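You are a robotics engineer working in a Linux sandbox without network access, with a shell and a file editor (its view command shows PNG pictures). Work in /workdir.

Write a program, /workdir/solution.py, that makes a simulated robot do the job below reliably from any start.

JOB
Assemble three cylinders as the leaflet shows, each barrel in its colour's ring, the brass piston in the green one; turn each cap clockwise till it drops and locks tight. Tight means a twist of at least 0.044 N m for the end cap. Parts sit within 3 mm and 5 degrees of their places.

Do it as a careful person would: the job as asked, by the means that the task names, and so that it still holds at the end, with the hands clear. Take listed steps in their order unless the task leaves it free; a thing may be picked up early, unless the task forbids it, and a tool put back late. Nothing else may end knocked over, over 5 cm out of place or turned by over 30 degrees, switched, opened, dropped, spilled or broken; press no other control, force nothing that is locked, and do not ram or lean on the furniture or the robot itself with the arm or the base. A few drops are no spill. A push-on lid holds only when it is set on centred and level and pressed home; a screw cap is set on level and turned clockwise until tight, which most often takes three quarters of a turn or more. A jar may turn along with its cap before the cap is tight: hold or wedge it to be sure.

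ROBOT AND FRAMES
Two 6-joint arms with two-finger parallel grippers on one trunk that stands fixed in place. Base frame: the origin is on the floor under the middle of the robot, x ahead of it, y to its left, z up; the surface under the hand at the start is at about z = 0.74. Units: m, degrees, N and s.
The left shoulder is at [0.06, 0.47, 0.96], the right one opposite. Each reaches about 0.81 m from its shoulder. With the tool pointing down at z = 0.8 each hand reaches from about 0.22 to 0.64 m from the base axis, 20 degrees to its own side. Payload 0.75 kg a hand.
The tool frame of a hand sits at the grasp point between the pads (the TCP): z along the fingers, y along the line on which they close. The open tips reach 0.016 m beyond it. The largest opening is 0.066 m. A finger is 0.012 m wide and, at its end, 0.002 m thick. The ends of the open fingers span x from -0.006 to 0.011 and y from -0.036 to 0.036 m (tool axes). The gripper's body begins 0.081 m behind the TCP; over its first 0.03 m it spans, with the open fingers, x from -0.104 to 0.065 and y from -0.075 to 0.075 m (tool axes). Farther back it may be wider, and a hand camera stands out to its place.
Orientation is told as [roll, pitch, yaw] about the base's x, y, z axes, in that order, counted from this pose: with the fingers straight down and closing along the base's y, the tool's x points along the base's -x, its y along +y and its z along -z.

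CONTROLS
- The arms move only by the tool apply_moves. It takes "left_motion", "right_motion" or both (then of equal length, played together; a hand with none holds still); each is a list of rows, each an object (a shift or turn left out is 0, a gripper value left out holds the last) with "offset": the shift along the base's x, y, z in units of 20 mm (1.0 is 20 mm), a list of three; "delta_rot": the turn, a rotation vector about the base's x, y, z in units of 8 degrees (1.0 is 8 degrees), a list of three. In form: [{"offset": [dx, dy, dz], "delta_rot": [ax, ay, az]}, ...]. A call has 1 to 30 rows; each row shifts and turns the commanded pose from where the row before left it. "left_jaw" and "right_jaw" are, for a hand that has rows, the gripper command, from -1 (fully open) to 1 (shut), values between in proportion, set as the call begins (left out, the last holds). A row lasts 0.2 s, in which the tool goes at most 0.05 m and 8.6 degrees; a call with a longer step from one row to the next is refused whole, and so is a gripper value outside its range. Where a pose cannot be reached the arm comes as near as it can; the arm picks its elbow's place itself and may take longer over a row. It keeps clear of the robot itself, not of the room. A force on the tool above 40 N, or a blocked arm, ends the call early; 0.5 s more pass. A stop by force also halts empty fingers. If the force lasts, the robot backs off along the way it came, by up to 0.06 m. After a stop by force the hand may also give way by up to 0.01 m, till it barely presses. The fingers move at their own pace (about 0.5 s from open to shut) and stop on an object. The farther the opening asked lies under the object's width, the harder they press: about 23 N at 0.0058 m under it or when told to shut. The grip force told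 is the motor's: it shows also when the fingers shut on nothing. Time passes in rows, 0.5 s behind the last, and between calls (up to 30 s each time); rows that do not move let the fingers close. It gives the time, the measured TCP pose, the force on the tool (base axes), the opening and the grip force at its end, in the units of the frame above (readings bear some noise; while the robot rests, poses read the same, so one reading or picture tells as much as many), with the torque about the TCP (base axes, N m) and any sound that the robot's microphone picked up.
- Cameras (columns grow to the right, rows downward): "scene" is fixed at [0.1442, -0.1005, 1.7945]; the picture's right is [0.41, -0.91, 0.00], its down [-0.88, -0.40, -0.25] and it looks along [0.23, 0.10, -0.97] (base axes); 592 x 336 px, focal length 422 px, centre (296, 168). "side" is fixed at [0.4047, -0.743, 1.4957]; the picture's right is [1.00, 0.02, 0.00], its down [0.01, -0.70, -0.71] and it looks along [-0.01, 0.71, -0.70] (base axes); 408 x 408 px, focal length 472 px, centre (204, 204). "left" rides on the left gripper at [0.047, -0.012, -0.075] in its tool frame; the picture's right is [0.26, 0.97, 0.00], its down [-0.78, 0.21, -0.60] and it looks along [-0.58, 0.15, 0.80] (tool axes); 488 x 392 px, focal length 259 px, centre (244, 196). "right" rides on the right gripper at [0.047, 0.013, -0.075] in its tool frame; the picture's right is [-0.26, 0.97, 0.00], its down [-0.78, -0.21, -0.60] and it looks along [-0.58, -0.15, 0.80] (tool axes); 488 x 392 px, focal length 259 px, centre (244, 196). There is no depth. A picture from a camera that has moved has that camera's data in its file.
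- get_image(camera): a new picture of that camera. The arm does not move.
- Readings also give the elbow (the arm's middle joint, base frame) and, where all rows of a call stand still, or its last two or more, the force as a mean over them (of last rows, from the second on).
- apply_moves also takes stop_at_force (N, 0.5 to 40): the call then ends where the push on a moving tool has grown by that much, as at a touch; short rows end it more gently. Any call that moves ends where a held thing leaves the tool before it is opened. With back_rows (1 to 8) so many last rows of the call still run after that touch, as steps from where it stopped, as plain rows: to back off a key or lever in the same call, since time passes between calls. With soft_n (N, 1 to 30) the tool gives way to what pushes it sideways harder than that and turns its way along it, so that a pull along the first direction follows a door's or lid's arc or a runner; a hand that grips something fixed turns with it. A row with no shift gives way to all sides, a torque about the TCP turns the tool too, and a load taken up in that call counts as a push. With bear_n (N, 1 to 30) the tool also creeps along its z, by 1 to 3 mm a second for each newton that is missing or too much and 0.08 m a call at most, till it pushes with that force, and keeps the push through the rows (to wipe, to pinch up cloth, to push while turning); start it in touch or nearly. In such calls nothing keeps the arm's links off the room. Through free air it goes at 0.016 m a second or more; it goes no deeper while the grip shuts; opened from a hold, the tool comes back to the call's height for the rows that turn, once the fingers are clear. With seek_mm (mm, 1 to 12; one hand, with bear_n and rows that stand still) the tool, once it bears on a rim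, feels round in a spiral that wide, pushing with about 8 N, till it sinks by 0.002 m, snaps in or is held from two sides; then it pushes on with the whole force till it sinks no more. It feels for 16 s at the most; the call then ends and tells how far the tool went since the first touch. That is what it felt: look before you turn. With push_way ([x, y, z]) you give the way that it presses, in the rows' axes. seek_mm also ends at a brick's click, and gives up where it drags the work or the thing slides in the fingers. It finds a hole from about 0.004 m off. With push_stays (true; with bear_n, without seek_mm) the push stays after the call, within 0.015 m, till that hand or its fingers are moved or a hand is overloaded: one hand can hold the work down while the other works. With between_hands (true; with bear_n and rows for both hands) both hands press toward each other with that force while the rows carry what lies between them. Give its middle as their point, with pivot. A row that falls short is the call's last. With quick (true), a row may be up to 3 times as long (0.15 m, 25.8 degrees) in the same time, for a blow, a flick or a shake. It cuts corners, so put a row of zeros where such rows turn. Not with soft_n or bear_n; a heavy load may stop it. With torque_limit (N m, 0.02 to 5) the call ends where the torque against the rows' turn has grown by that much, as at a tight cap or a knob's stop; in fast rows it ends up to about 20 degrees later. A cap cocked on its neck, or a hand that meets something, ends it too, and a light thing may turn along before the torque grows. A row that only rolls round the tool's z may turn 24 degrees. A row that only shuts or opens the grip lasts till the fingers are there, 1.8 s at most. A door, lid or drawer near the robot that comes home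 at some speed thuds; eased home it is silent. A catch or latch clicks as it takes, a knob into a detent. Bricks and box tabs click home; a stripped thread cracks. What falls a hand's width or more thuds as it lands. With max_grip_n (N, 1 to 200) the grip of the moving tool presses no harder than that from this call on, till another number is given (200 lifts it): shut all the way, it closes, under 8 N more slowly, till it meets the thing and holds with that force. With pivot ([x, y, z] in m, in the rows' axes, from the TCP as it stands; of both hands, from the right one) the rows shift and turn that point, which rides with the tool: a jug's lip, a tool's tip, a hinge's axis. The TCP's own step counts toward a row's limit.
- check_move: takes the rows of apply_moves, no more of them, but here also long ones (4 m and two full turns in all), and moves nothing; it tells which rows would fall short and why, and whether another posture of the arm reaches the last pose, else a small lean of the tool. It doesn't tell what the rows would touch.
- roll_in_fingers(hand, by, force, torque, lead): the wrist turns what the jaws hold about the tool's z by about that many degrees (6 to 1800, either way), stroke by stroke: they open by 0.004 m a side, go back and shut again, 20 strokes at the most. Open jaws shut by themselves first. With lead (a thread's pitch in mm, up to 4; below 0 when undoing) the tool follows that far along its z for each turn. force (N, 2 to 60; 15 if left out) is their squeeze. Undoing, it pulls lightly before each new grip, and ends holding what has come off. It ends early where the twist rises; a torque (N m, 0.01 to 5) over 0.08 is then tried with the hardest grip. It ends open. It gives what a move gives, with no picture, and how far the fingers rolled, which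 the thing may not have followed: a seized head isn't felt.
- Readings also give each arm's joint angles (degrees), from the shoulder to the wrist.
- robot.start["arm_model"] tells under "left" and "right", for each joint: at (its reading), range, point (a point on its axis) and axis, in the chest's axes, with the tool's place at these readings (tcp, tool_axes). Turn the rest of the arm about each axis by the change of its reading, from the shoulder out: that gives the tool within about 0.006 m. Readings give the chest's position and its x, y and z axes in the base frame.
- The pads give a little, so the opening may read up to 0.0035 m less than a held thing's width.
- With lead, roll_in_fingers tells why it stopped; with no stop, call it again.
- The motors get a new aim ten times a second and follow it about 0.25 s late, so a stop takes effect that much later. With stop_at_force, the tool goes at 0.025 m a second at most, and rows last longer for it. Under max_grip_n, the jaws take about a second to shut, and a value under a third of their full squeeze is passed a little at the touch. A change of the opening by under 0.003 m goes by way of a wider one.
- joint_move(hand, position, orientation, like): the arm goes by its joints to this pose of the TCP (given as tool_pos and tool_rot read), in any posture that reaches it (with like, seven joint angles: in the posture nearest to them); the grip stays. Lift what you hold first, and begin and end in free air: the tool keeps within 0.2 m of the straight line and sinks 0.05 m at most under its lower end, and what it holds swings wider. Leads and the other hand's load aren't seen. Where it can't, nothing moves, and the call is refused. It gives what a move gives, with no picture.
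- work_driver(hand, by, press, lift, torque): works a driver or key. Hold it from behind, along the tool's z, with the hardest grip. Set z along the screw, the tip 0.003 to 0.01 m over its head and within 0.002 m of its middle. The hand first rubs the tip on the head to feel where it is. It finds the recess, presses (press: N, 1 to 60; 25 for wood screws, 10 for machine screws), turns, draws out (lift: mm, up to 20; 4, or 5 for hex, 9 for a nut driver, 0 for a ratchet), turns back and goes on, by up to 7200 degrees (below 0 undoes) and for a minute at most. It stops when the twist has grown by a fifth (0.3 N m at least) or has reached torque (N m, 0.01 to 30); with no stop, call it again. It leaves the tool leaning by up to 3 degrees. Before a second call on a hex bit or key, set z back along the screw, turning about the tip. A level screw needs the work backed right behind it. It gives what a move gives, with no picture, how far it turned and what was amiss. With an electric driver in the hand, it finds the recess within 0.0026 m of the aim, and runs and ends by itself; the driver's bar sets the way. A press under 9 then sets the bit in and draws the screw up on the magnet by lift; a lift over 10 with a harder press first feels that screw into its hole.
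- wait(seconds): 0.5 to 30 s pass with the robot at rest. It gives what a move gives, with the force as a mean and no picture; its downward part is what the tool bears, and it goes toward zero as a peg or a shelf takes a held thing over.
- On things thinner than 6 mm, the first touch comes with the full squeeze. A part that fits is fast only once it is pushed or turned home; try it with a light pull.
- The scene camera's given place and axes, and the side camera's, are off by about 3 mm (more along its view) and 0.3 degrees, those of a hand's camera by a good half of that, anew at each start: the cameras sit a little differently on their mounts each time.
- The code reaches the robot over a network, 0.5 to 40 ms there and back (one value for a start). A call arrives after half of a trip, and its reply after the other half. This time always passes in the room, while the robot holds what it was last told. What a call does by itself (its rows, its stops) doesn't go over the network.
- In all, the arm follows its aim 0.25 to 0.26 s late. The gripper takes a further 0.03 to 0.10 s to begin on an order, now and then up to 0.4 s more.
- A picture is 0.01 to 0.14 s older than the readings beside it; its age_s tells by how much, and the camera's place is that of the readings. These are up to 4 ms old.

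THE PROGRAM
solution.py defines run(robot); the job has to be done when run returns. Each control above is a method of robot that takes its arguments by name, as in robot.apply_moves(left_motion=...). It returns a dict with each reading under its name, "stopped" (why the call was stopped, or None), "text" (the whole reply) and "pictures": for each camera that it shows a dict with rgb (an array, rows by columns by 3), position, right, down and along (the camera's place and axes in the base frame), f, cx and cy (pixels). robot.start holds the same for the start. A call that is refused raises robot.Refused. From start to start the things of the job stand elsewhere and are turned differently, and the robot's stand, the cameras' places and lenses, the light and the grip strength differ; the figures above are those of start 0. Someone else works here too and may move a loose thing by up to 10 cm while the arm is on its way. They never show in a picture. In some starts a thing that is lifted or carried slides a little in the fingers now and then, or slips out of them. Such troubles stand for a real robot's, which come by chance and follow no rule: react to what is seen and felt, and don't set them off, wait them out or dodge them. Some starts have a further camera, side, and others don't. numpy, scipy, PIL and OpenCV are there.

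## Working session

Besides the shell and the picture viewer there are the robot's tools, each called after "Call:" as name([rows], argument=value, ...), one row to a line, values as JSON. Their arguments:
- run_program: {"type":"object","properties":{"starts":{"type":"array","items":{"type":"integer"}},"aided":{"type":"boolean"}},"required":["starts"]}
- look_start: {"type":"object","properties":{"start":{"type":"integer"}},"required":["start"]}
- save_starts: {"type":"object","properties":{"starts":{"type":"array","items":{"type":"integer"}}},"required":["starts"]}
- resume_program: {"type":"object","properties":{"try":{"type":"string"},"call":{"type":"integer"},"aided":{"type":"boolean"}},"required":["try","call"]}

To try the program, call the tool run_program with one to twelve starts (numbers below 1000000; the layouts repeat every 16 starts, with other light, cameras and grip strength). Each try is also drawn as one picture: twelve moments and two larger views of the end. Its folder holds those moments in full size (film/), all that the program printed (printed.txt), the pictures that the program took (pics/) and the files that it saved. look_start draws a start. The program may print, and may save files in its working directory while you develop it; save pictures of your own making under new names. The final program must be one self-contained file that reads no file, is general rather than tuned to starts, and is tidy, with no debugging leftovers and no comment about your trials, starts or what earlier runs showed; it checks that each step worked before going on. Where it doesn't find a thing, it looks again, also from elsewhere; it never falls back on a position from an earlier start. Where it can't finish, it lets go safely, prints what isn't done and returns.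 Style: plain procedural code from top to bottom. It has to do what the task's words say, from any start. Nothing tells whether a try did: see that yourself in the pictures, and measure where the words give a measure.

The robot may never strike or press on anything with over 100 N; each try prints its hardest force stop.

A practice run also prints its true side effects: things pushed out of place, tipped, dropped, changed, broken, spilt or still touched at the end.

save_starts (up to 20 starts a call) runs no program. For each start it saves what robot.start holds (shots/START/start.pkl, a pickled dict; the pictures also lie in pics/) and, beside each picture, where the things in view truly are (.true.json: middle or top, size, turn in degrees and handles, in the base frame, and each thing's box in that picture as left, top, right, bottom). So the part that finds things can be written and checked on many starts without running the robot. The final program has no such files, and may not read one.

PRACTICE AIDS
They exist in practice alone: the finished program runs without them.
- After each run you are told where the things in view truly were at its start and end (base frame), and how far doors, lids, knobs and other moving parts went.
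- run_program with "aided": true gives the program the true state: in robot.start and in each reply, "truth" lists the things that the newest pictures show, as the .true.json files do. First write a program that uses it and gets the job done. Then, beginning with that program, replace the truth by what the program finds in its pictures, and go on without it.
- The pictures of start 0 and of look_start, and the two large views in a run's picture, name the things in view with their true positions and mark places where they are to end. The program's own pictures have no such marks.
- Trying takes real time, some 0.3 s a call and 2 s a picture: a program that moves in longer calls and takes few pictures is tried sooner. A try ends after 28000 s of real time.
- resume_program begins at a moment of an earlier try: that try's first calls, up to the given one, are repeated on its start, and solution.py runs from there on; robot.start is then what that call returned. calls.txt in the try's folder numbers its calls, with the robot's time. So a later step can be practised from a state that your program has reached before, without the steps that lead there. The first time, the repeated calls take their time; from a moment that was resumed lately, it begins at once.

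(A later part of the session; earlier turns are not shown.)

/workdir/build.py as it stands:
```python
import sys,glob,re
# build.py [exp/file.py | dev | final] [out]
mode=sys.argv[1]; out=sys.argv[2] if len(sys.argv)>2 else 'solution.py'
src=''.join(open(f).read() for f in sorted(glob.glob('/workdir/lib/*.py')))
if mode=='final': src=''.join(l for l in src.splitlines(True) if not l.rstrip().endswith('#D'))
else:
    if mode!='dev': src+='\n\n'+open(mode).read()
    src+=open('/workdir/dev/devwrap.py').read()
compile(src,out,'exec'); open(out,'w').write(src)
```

```bash
cd /workdir; ls; wc -l lib/*.py; head -70 runs/064_start436/dbg.txt | cut -c1-220
```

```text
build.py
dev
exp
lib
lib_034
lib_036
lib_040
lib_041
lib_042
lib_045
lib_053
lib_057
lib_062
lib_ok033
lib_old1
lib_old2
lib_old3
pics
runs
shots
solution.py
solution_033.py
solution_040.py
solution_042.py
solution_045.py
solution_053.py
start0
v
  138 lib/a_kin.py
  170 lib/b_move.py
  360 lib/c_see.py
  208 lib/d_find.py
  148 lib/e_plan.py
  225 lib/f_survey.py
  358 lib/g_handle.py
  201 lib/h_finish.py
   78 lib/i_run.py
 1886 total
[8]     jig left 0.90 [ 9.56  2.34 -5.83  1.16 -1.61 -1.32]
[12]     jig left 0.92 [-1.36 -4.36  1.05  0.35  0.22 -0.02]
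[16]     jig right 0.94 [24.73 15.12  0.4   0.98 -4.55  1.34]
[20]     jig right 0.92 [-2.83 -2.23 -2.69 -1.08 -1.08  0.24]
[20]     jig left 0.90 [ 0.68  0.16 -0.17 -0.42 -0.55 -0.04]
[20]     jig left 0.92 [-0.12  0.11  1.28  0.2  -0.15 -0.04]
[20]     jig right 0.93 [ 0.42  0.16 -0.72  0.58 -0.22 -0.01]
[20]     jig right 0.92 [ 0.44 -1.58  1.76 -0.46 -0.7   0.15]
[23]     jig right 0.89 [-0.7  -3.69  0.99 -0.09 -0.69  0.37]
[26]     jig right 0.93 [ 0.81 -0.5   2.48  0.44 -0.31 -0.11]
[28]     jig right 0.89 [-1.18 -0.56  0.76  0.14 -0.44 -0.01]
[30]     jig right 0.92 [-0.15 -0.3   1.12 -0.31 -0.19 -0.07]
[33]     jig left 0.89 [ 1.38  1.89  2.12 -0.17 -0.8   0.1 ]
[36]     jig left 0.92 [ 0.3   0.41  1.84 -0.24  0.22  0.13]
[38]     jig left 0.83 [-0.96  0.21  0.66  0.09 -0.27  0.1 ]
[40]     jig left 0.94 [ 0.13  0.12  0.18  0.29 -0.15  0.22]
[40] PARTS brass piston 333,-1 0.76 | cap 404,-221 1.00 | cap 419,-279 1.00 | cap 385,-167 0.91 | green barrel 380,294 0.94 | red piston 415,-99 0.79 | red piston 412,52 0.88 | spring 292,-121 0.89 | spring 593,-172 0.52
[40] STEP yellow barrel yellow
[40]  plan yellow barrel [531.49 -57.92 740.94] right tilt -40.00 yaw 180.00 cost 2.83 True
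[43]     jig right 0.87 [ 0.84  0.1   0.89  0.21 -0.66 -0.27]
[43]   examine yellow barrel 0.90 [0.46 0.29 0.52] lean 0.64 T<barrel 533,-58,752 y108 t0>
[45]   examine yellow barrel 0.90 [-0.15 -0.08  0.34] lean 0.74 T<barrel 533,-58,752 y108 t0>
[51]   at grip [-0.07  0.62  1.09 -0.66 -0.14  0.36]
[52]   closed 39.10
[54]   slides [0.84 0.81 0.57 0.46]
[54]   held 0.84 [-0.12 -0.11  0.11  0.14 -0.2   0.11] lean 0.27 T<barrel 532,-58,777 y108 t1>
[57]   slides [0.77 0.75 0.56 0.42]
[57]   held 0.77 [-0.22 -0.15  0.14  0.21 -0.13  0.17] lean 0.42 T<barrel 468,107,797 y149 t2>
[57]   axis 0.61 [ 0.56  2.13 -0.43]
[59]   slides [0.84 0.84 0.78 0.73]
[59]   held 0.84 [-2.66  0.01  1.4  -0.34 -3.02 -0.28] lean 2.56 T<barrel 468,109,783 y151 t2>
[59]   axis 0.56 [-0.13 -0.18 -0.14]
[92]   lower 30 [ 2.21 -0.08  5.3 ] 13 T<barrel 473,107,774 y149 t5>
[94]   slides [0.78 0.81 0.78 0.51]
[94]   held 0.78 [-1.39 -0.13  1.94  0.15  0.66  0.12] lean 3.59 T<barrel 470,107,779 y151 t4>
[94]   axis 0.56 [ 0.55 -0.12  0.59]
[132]   lower 35 [2.82 0.09 4.98] 13 T<barrel 474,107,775 y150 t1>
[134]   slides [0.74 0.82 0.8  0.74]
[134]   held 0.82 [-1.66 -0.01  2.5  -0.21  0.61 -0.17] lean 0.95 T<barrel 472,106,780 y151 t1>
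[134]   axis 0.52 [-0.88  1.44 -0.38]
[167]   lower 32 [ 2.54 -0.05  4.82] 13 T<barrel 473,108,775 y152 t1>
[169]   slides [0.72 0.71 0.79 0.43]
[169]   held 0.79 [-1.13  0.09  2.96 -0.44  2.36 -0.36] lean 1.67 T<barrel 471,108,781 y151 t2>
[169]   axis 0.54 [-0.05 -1.96 -0.05]
[211]   lower 39 [ 2.74 -0.85  4.48] 13 T<barrel 474,106,774 y150 t2>
[212] TROUBLE the barrel does not go in
[212]  set down [344. -80. 740.] 0.00
[214]     jig right 0.88 [-0.71  2.47 -1.39  0.79  0.09  0.15]
[214]   slides [0.82 0.86 0.51 0.48]
[214]   held 0.82 [-0.54 -0.07  2.05  0.37  2.82  0.31] lean 1.55 T<barrel 347,-85,773 y40 t4>
[218]   lower 3 [-1.94 -1.26  6.11] 1 T<barrel 345,-82,754 y40 t3>
[222] STEP yellow barrel yellow
[222]  plan yellow barrel [341.04 -81.76 740.  ] left tilt -20.00 yaw 100.00 cost 0.01 True
[225]   examine yellow barrel 1.00 [0.56 1.51 1.18] lean 0.04 T<barrel 345,-81,752 y40 t0>
[227]   examine yellow barrel 0.97 [-0.24 -0.01  0.16] lean 0.04 T<barrel 345,-81,752 y40 t0>
[231]   at grip [-0.04 -0.47 -0.09 -0.01 -0.13  0.39]
[232]   closed 39.00
[234]   slides [0.92 0.93 0.47 0.4 ]
[234]   held 0.92 [-0.36 -0.01  0.28  0.3  -0.28  0.11] lean 0.72 T<barrel 344,-80,779 y40 t1>
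[237]     jig left 0.95 [ 0.34 -0.62  0.51 -0.18  0.12  0.05]
[237]   slides [0.86 0.83 0.5  0.45]
[237]   held 0.86 [0.07 0.01 0.49 0.37 1.01 0.14] lean 1.21 T<barrel 470,103,791 y60 t1>
[237]   axis 0.95 [ 0.16 -0.45  0.18]
[239]     jig left 0.97 [ 0.01 -0.39  0.2  -0.14  0.06  0.07]
[239]   slides [0.84 0.79 0.46 0.42]
[239]   held 0.84 [0.32 0.06 0.48 0.26 1.6  0.09] lean 0.49 T<barrel 471,101,783 y60 t1>
[239]   axis 0.97 [-0.26  0.14 -0.18]
[249]    unsettled [ 0.46  0.63 -2.08 -1.68  1.64 -0.14]
[265]   lower 16 [ 0.17  0.25 -1.17] 0 T<barrel 470,100,768 y62 t3>
[271]     jig left 0.97 [ 0.25 -0.58  0.68 -0.26 -0.03  0.03]
```

```bash
cd /workdir; python3 build.py final; python3 dev/lint.py | tail -30 | cut -c1-200; cp solution.py solution_064.py; cp -r lib lib_064; sed -n 1,330p solution.py
```

```text
['yellow barrel', 'green barrel', 'max_grip_n', '_jaw', 'position', 'no ', ' is to be seen', 'gripped', 'fallen', ' does not go in', 'perched', '_grip_width', 'offset', 'delta_rot', 'down', 'along', '
"""Assembles three cylinders in the jig: barrels, then pistons, then springs, then bayonet caps.

Poses are 4 x 4 matrices in the base frame, lengths are metres and joint angles radians.
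"""
import itertools

import cv2
import numpy as np
from scipy.spatial.transform import Rotation

MM = 0.001
DEG = np.pi / 180
TABLE = 0.74
SIDES = {"left": 1, "right": -1}


# ---------------------------------------------------------------- poses

def frame(place=(0, 0, 0), axes=np.eye(3)):
    pose = np.eye(4)
    pose[:3, :3], pose[:3, 3] = axes, place
    return pose


def rot_y(angle):
    c, s = np.cos(angle), np.sin(angle)
    return np.array([[c, 0, s], [0, 1, 0], [-s, 0, c]])


def rot_z(angle):
    c, s = np.cos(angle), np.sin(angle)
    return np.array([[c, -s, 0], [s, c, 0], [0, 0, 1]])


def invert(pose):
    return frame(-pose[:3, 3] @ pose[:3, :3], pose[:3, :3].T)


def carry(pose, points):
    """Points given in the pose's own frame, told in the frame outside it."""
    return np.asarray(points) @ pose[:3, :3].T + pose[:3, 3]


def raised(pose, height):
    return frame((0, 0, height)) @ pose


def nudged(pose, step):
    """The pose shifted by step[:3] and turned on the spot by the rotation vector step[3:]."""
    return frame(pose[:3, 3] + step[:3], Rotation.from_rotvec(step[3:]).as_matrix() @ pose[:3, :3])


def step_between(a, b):
    turn = Rotation.from_matrix(b[:3, :3] @ a[:3, :3].T).as_rotvec()
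    return np.concatenate([b[:3, 3] - a[:3, 3], turn])


def length(vectors):
    return np.linalg.norm(vectors, axis=-1)


def lean(pose):
    """Angle between the pose's z axis and the vertical."""
    return np.arccos(np.clip(pose[2, 2], -1, 1))


def bearing(way):
    return np.arctan2(way[1], way[0])


def grid(*axes):
    return np.stack(np.meshgrid(*axes, indexing="ij"), -1).reshape(-1, len(axes))


# ---------------------------------------------------------------- arm model

SHOULDER = {"left": np.array([0.06, 0.47, 0.96]), "right": np.array([0.06, -0.47, 0.96])}
UPPER_ARM, FOREARM, WRIST, ELBOW_CRANK = 0.30585, 0.3, 0.1997, 11.227 * DEG
JOINT_SIGNS = {"left": np.array([-1, 1, 1, -1, 1, -1]), "right": np.ones(6)}
JOINT_LOW = np.array([-120, -70, 24, -120, 9, -170]) * DEG
JOINT_HIGH = np.array([120, 69.5, 160, 120, 120, 170]) * DEG
# Spread of the arm's errors: joint offsets, sag per metre of lever, shift of the stand.
ERROR_SPREAD = np.r_[np.array([2, 1, 1, 3, 2, 3]) * DEG, np.array([0.01, 1, 2, 6, 6, 0.01]) * DEG,
                     12 * MM, 12 * MM, 5 * MM]


def forward(hand, q):
    """Tool pose for the joints waist, shoulder, elbow, forearm roll, wrist pitch and wrist roll."""
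    forearm = rot_z(q[0]) @ rot_y(q[1] + q[2])
    axes = forearm @ rot_z(q[3]) @ rot_y(q[4]) @ rot_z(q[5])
    upper = rot_z(q[0]) @ rot_y(q[1] + ELBOW_CRANK)
    return frame(SHOULDER[hand] + UPPER_ARM * upper[:, 2] + FOREARM * forearm[:, 2] + WRIST * axes[:, 2], axes)


def inverse(hand, pose):
    """Joints for a tool pose; beyond reach, those of the stretched arm."""
    wrist = pose[:3, 3] - WRIST * pose[:3, 2] - SHOULDER[hand]
    bend = np.arccos(np.clip((wrist @ wrist - UPPER_ARM ** 2 - FOREARM ** 2) / (2 * UPPER_ARM * FOREARM), -1, 1))
    waist = np.arctan2(wrist[1], wrist[0])
    upper = (np.arctan2(np.hypot(*wrist[:2]), wrist[2])
             - np.arctan2(FOREARM * np.sin(bend), UPPER_ARM + FOREARM * np.cos(bend)))
    rest = (rot_z(waist) @ rot_y(upper + bend)).T @ pose[:3, :3]
    return np.array([waist, upper - ELBOW_CRANK, bend + ELBOW_CRANK, np.arctan2(rest[1, 2], rest[0, 2]),
                     np.arccos(np.clip(rest[2, 2], -1, 1)), np.arctan2(rest[2, 1], -rest[2, 0])])


def jacobian(q, point=(0, 0, 0)):
    """Shift of a point of the tool, and turn of the tool, for a unit turn of each joint."""
    waist = rot_z(q[0])
    forearm = waist @ rot_y(q[1] + q[2])
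    rolled = forearm @ rot_z(q[3])
    tool = rolled @ rot_y(q[4]) @ rot_z(q[5])
    elbow = UPPER_ARM * (waist @ rot_y(q[1] + ELBOW_CRANK))[:, 2]
    wrist = elbow + FOREARM * forearm[:, 2]
    axes = np.array([waist[:, 2], waist[:, 1], waist[:, 1], forearm[:, 2], rolled[:, 1], tool[:, 2]])
    pivots = np.array([np.zeros(3), np.zeros(3), elbow, wrist, wrist, wrist])
    return np.vstack([np.cross(axes, wrist + WRIST * tool[:, 2] + tool @ point - pivots).T, axes.T])


def joint_error(arm, q):
    return arm["errors"][:6] - arm["errors"][6:12] * jacobian(q)[2]


def true_pose(arm, q=None):
    """Where the tool truly is when its joints read q (by default, as they read now)."""
    q = arm["q"] if q is None else q
    return frame(arm["errors"][12:]) @ forward(arm["hand"], q + joint_error(arm, q))


def joints_for(arm, pose):
    """The joint readings at which the tool truly has this pose."""
    q = inverse(arm["hand"], frame(-arm["errors"][12:]) @ pose)
    return q - joint_error(arm, q - arm["errors"][:6])


def outward(arm, place):
    """Level axes whose x points from the arm's shoulder to the place."""
    return rot_z(bearing(place - SHOULDER[arm["hand"]]))


# ---------------------------------------------------------------- motion

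# Half the dead band that friction gives each joint, its droop per metre of lever, its stiffness in N m per radian.
PLAY = np.array([0.14, 0.6, 0.35, 0.12, 0.1, 0.3]) * DEG
DROOP = np.array([0, 2.1, 1.7, 1.8, 1.5, 0]) * DEG
STIFFNESS = np.array([45, 260, 240, 60, 55, 10])
FULL_OPENING = 66 * MM
ROW_UNITS = np.repeat([20 * MM, 8 * DEG], 3)
PINCH = np.array([4.2, 0, 12]) * MM


def new_arm(robot, hand):
    arm = {"robot": robot, "hand": hand, "errors": np.zeros(len(ERROR_SPREAD)), "sightings": [],
           "side": np.zeros(6), "wiggle": 1.2 * DEG, "held": None, "parked": False, "camera known": False,
           "shunned": [], "elbow slack": 0.0}
    take_readings(arm, robot.start)
    arm["aim"], arm["command"] = arm["q"], forward(hand, arm["q"])
    arm["mount"] = invert(forward(hand, arm["q"])) @ camera_pose(robot.start["pictures"][hand])
    return arm


def take_readings(arm, reply):
    """Notes a reply's readings; the tool pose and the joint angles are merged into one set of joints."""
    hand = arm["hand"]
    axes = Rotation.from_euler("xyz", reply[hand + "_tool_rot"], degrees=True).as_matrix() @ rot_y(np.pi)
    q = np.radians(np.delete(reply[hand + "_joint angles"], 2)) * JOINT_SIGNS[hand]
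    weight = np.repeat([DEG / MM, 1], 3)
    miss = step_between(forward(hand, q), frame(reply[hand + "_tool_pos"], axes)) * weight
    system = np.vstack([jacobian(q) * weight[:, None], np.eye(6)])
    arm["q"] = q + np.linalg.lstsq(system, np.r_[miss, np.zeros(6)], rcond=None)[0]
    arm["opening"], arm["push"] = reply[hand + "_grip_width"], reply[hand + "_force"][2]
    arm["reply"] = reply


def balanced(q, push=0.0):
    """The command under which the joints rest at q while the fingers bear down with push newtons."""
    return q + jacobian(q, PINCH)[2] * (DROOP - push / STIFFNESS)


def hold_here(arm):
    """Commands the pose that the arm has, so that its command is known again after a stop."""
    arm["aim"], arm["side"] = arm["q"], np.zeros(6)
    arm["command"] = forward(arm["hand"], balanced(arm["q"]))
    angles = Rotation.from_matrix(arm["command"][:3, :3] @ rot_y(np.pi)).as_euler("xyz", degrees=True)
    try:
        take_readings(arm, arm["robot"].joint_move(
            hand=arm["hand"], position=arm["command"][:3, 3].tolist(), orientation=angles.tolist(),
            like=list(arm["reply"][arm["hand"] + "_joint angles"])))
    except arm["robot"].Refused:
        arm["command"] = forward(arm["hand"], arm["q"])


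def send(arm, rows, **options):
    """Plays the rows, and notes how far the elbow's command lies from where its motor would be idle."""
    for first in range(0, len(rows), 30):
        reply = arm["robot"].apply_moves(**{arm["hand"] + "_motion": rows[first:first + 30]}, **options)
        take_readings(arm, reply)
        if reply["stopped"]:
            hold_here(arm)
            if any(rows):
                raise RuntimeError(reply["stopped"])
    torque = jacobian(arm["q"])[:, 2] @ np.r_[reply[arm["hand"] + "_force"], reply[arm["hand"] + "_torque"]]
    slack = (inverse(arm["hand"], arm["command"]) - balanced(arm["q"]))[2] + torque / STIFFNESS[2]
    arm["elbow slack"] += 0.3 * (np.clip(slack, -1.5 * DEG, 1.5 * DEG) - arm["elbow slack"])


def poses_between(hand, start, end):
    """Poses, at most one row apart, that lead evenly from one set of joints to another."""
    count = 1
    while True:
        poses = [forward(hand, q) for q in np.linspace(start, end, count + 1)]
        steps = np.array([step_between(a, b) for a, b in zip(poses, poses[1:])])
        excess = max(length(steps[:, :3]).max() / 0.04, length(steps[:, 3:]).max() / (8.4 * DEG))
        if excess <= 1:
            return poses[1:]
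        count = int(np.ceil(count * excess))


def rows_to(arm, q):
    """The rows that move the arm's command to these joints, rounded as the robot would round them."""
    rows = []
    for pose in poses_between(arm["hand"], inverse(arm["hand"], arm["command"]), q):
        step = np.round(step_between(arm["command"], pose) / ROW_UNITS / 0.005) * 0.005
        arm["command"] = nudged(arm["command"], step * ROW_UNITS)
        rows.append({"offset": step[:3].tolist(), "delta_rot": step[3:].tolist()})
    return rows


def within_range(path):
    """A list of joint readings, with each joint held at its end where the path would pass that."""
    return np.clip(np.unwrap(path, axis=0), JOINT_LOW - 2 * DEG, JOINT_HIGH + DEG)


def drive(arm, path, rest=2, push=0.0, **options):
    """Follows a list of joint readings, allowing for friction, while bearing down with push newtons."""
    rows = []
    for q, force in zip(within_range([arm["aim"], *path])[1:], np.broadcast_to(push, len(path))):
        arm["side"] = np.clip(arm["side"] + (q - arm["aim"]) / (0.1 * DEG), -1, 1)
        if force:
            arm["side"][1] = 1
        rows += rows_to(arm, balanced(q, force) + arm["side"] * PLAY)
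        arm["aim"] = q
    send(arm, rows + [{}] * rest, **options)
    if abs(arm["q"] - arm["aim"])[:5].max() > 2.5 * DEG:
        arm["shunned"].append(arm["aim"])
        hold_here(arm)
        raise RuntimeError("the arm has fallen short")


def line(arm, start, goal, pace):
    """Joints that lead the tool in a straight line, by pace at a time."""
    step = step_between(start, goal)
    count = int(max(length(step[:3]) / pace, length(step[3:]) / (7 * DEG))) + 1
    return [joints_for(arm, nudged(start, step * (i + 1) / count)) for i in range(count)]


def glide(arm, goal, pace=10 * MM, **options):
    drive(arm, line(arm, true_pose(arm, arm["aim"]), goal, pace), **options)


def joint_step(arm, miss, point, free):
    """The turns of the free joints that shift a point of the tool by miss[:3], and turn it by miss[3:] if they can."""
    weight = np.array([1, 1, 1, 0.02, 0.02, 0.02])
    turns = np.linalg.lstsq(jacobian(arm["q"], point) * free * weight[:, None], miss * weight, rcond=None)[0]
    return turns * free


def trim(arm, turns):
    """Turns the joints a little, without bearing down hard.

    A joint that has stuck is urged on harder, and one that is to stay is eased. The arm ignores tiny
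    orders, so each comes with a small roll of the wrist, to and fro.
    """
    rest, side = balanced(arm["q"]), np.sign(turns)
    rest[2] += arm["elbow slack"]
    urge = inverse(arm["hand"], arm["command"]) - rest
    urge[:3] = (side * np.maximum(side * urge, 0.7 * PLAY))[:3]
    urge[5] = arm["wiggle"] = -arm["wiggle"]
    command = rest + np.clip(urge + turns, -3 * DEG, 3 * DEG)
    command[1] = min(command[1], balanced(arm["q"], 9.0)[1] + PLAY[1])
    send(arm, rows_to(arm, command))
    arm["aim"], arm["side"] = arm["q"], np.zeros(6)


def settle(arm, goal, across=0.9 * MM, upward=1.6 * MM, point=PINCH, tries=10):
    """In free air: trims the joints till a point of the tool is where the goal pose has it.

    The big joints move in jerks, so the last millimetres are left to the wrist.
    """
    for _ in range(tries):
        pose = true_pose(arm)
        miss = np.r_[carry(goal, point) - carry(pose, point), step_between(pose, goal)[3:]]
        if length(miss[:2]) < across and abs(miss[2]) < upward and length(miss[3:5]) < DEG + across / WRIST:
            return True
        off = abs(joints_for(arm, goal) - arm["q"]) / DEG
        free = np.array([off[0] > 0.3, abs(miss[2]) > 0.8 * upward or off[2] > 0.8, off[2] > 0.8, 1, 1, 1])
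        trim(arm, 0.6 * joint_step(arm, miss, point, free))
    return False


def jaw_order(arm, opening, force=200):
    return {arm["hand"] + "_jaw": float(np.clip(1 - 2 * opening / FULL_OPENING, -1, 1)), "max_grip_n": force}


def set_jaws(arm, opening, force=200, rows=4):
    send(arm, [{}] * rows, **jaw_order(arm, opening, force))


# ---------------------------------------------------------------- shapes

def circle(radius, z, y=0.0, count=None):
    """Points of a level circle, each followed by its tangent."""
    angle = np.linspace(0, 2 * np.pi, count or int(np.clip(radius * 4, 12, 64)), endpoint=False)
    c, s = np.cos(angle), np.sin(angle)
    return np.column_stack([radius * c * MM, (y + radius * s) * MM, np.full_like(c, z * MM), -s, c, 0 * c])


def segment(start, end, count):
    way = np.subtract(end, start)
    points = start + (np.arange(count)[:, None] + 0.5) / count * way
    return np.hstack([points * MM, np.tile(way / length(way), (count, 1))])


def make_shape(edges, tubes=(), walls=()):
    """A shape from millimetres: its edges, the solid tubes (y, outer, inner, bottom, top) that hide
    what lies behind them, and the round walls (radius, bottom, top) whose outlines show."""
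    return {"edges": np.vstack(edges), "tubes": np.reshape(tubes, (-1, 5)) * MM, "walls": list(walls)}


def barrel_shape(bore):
```

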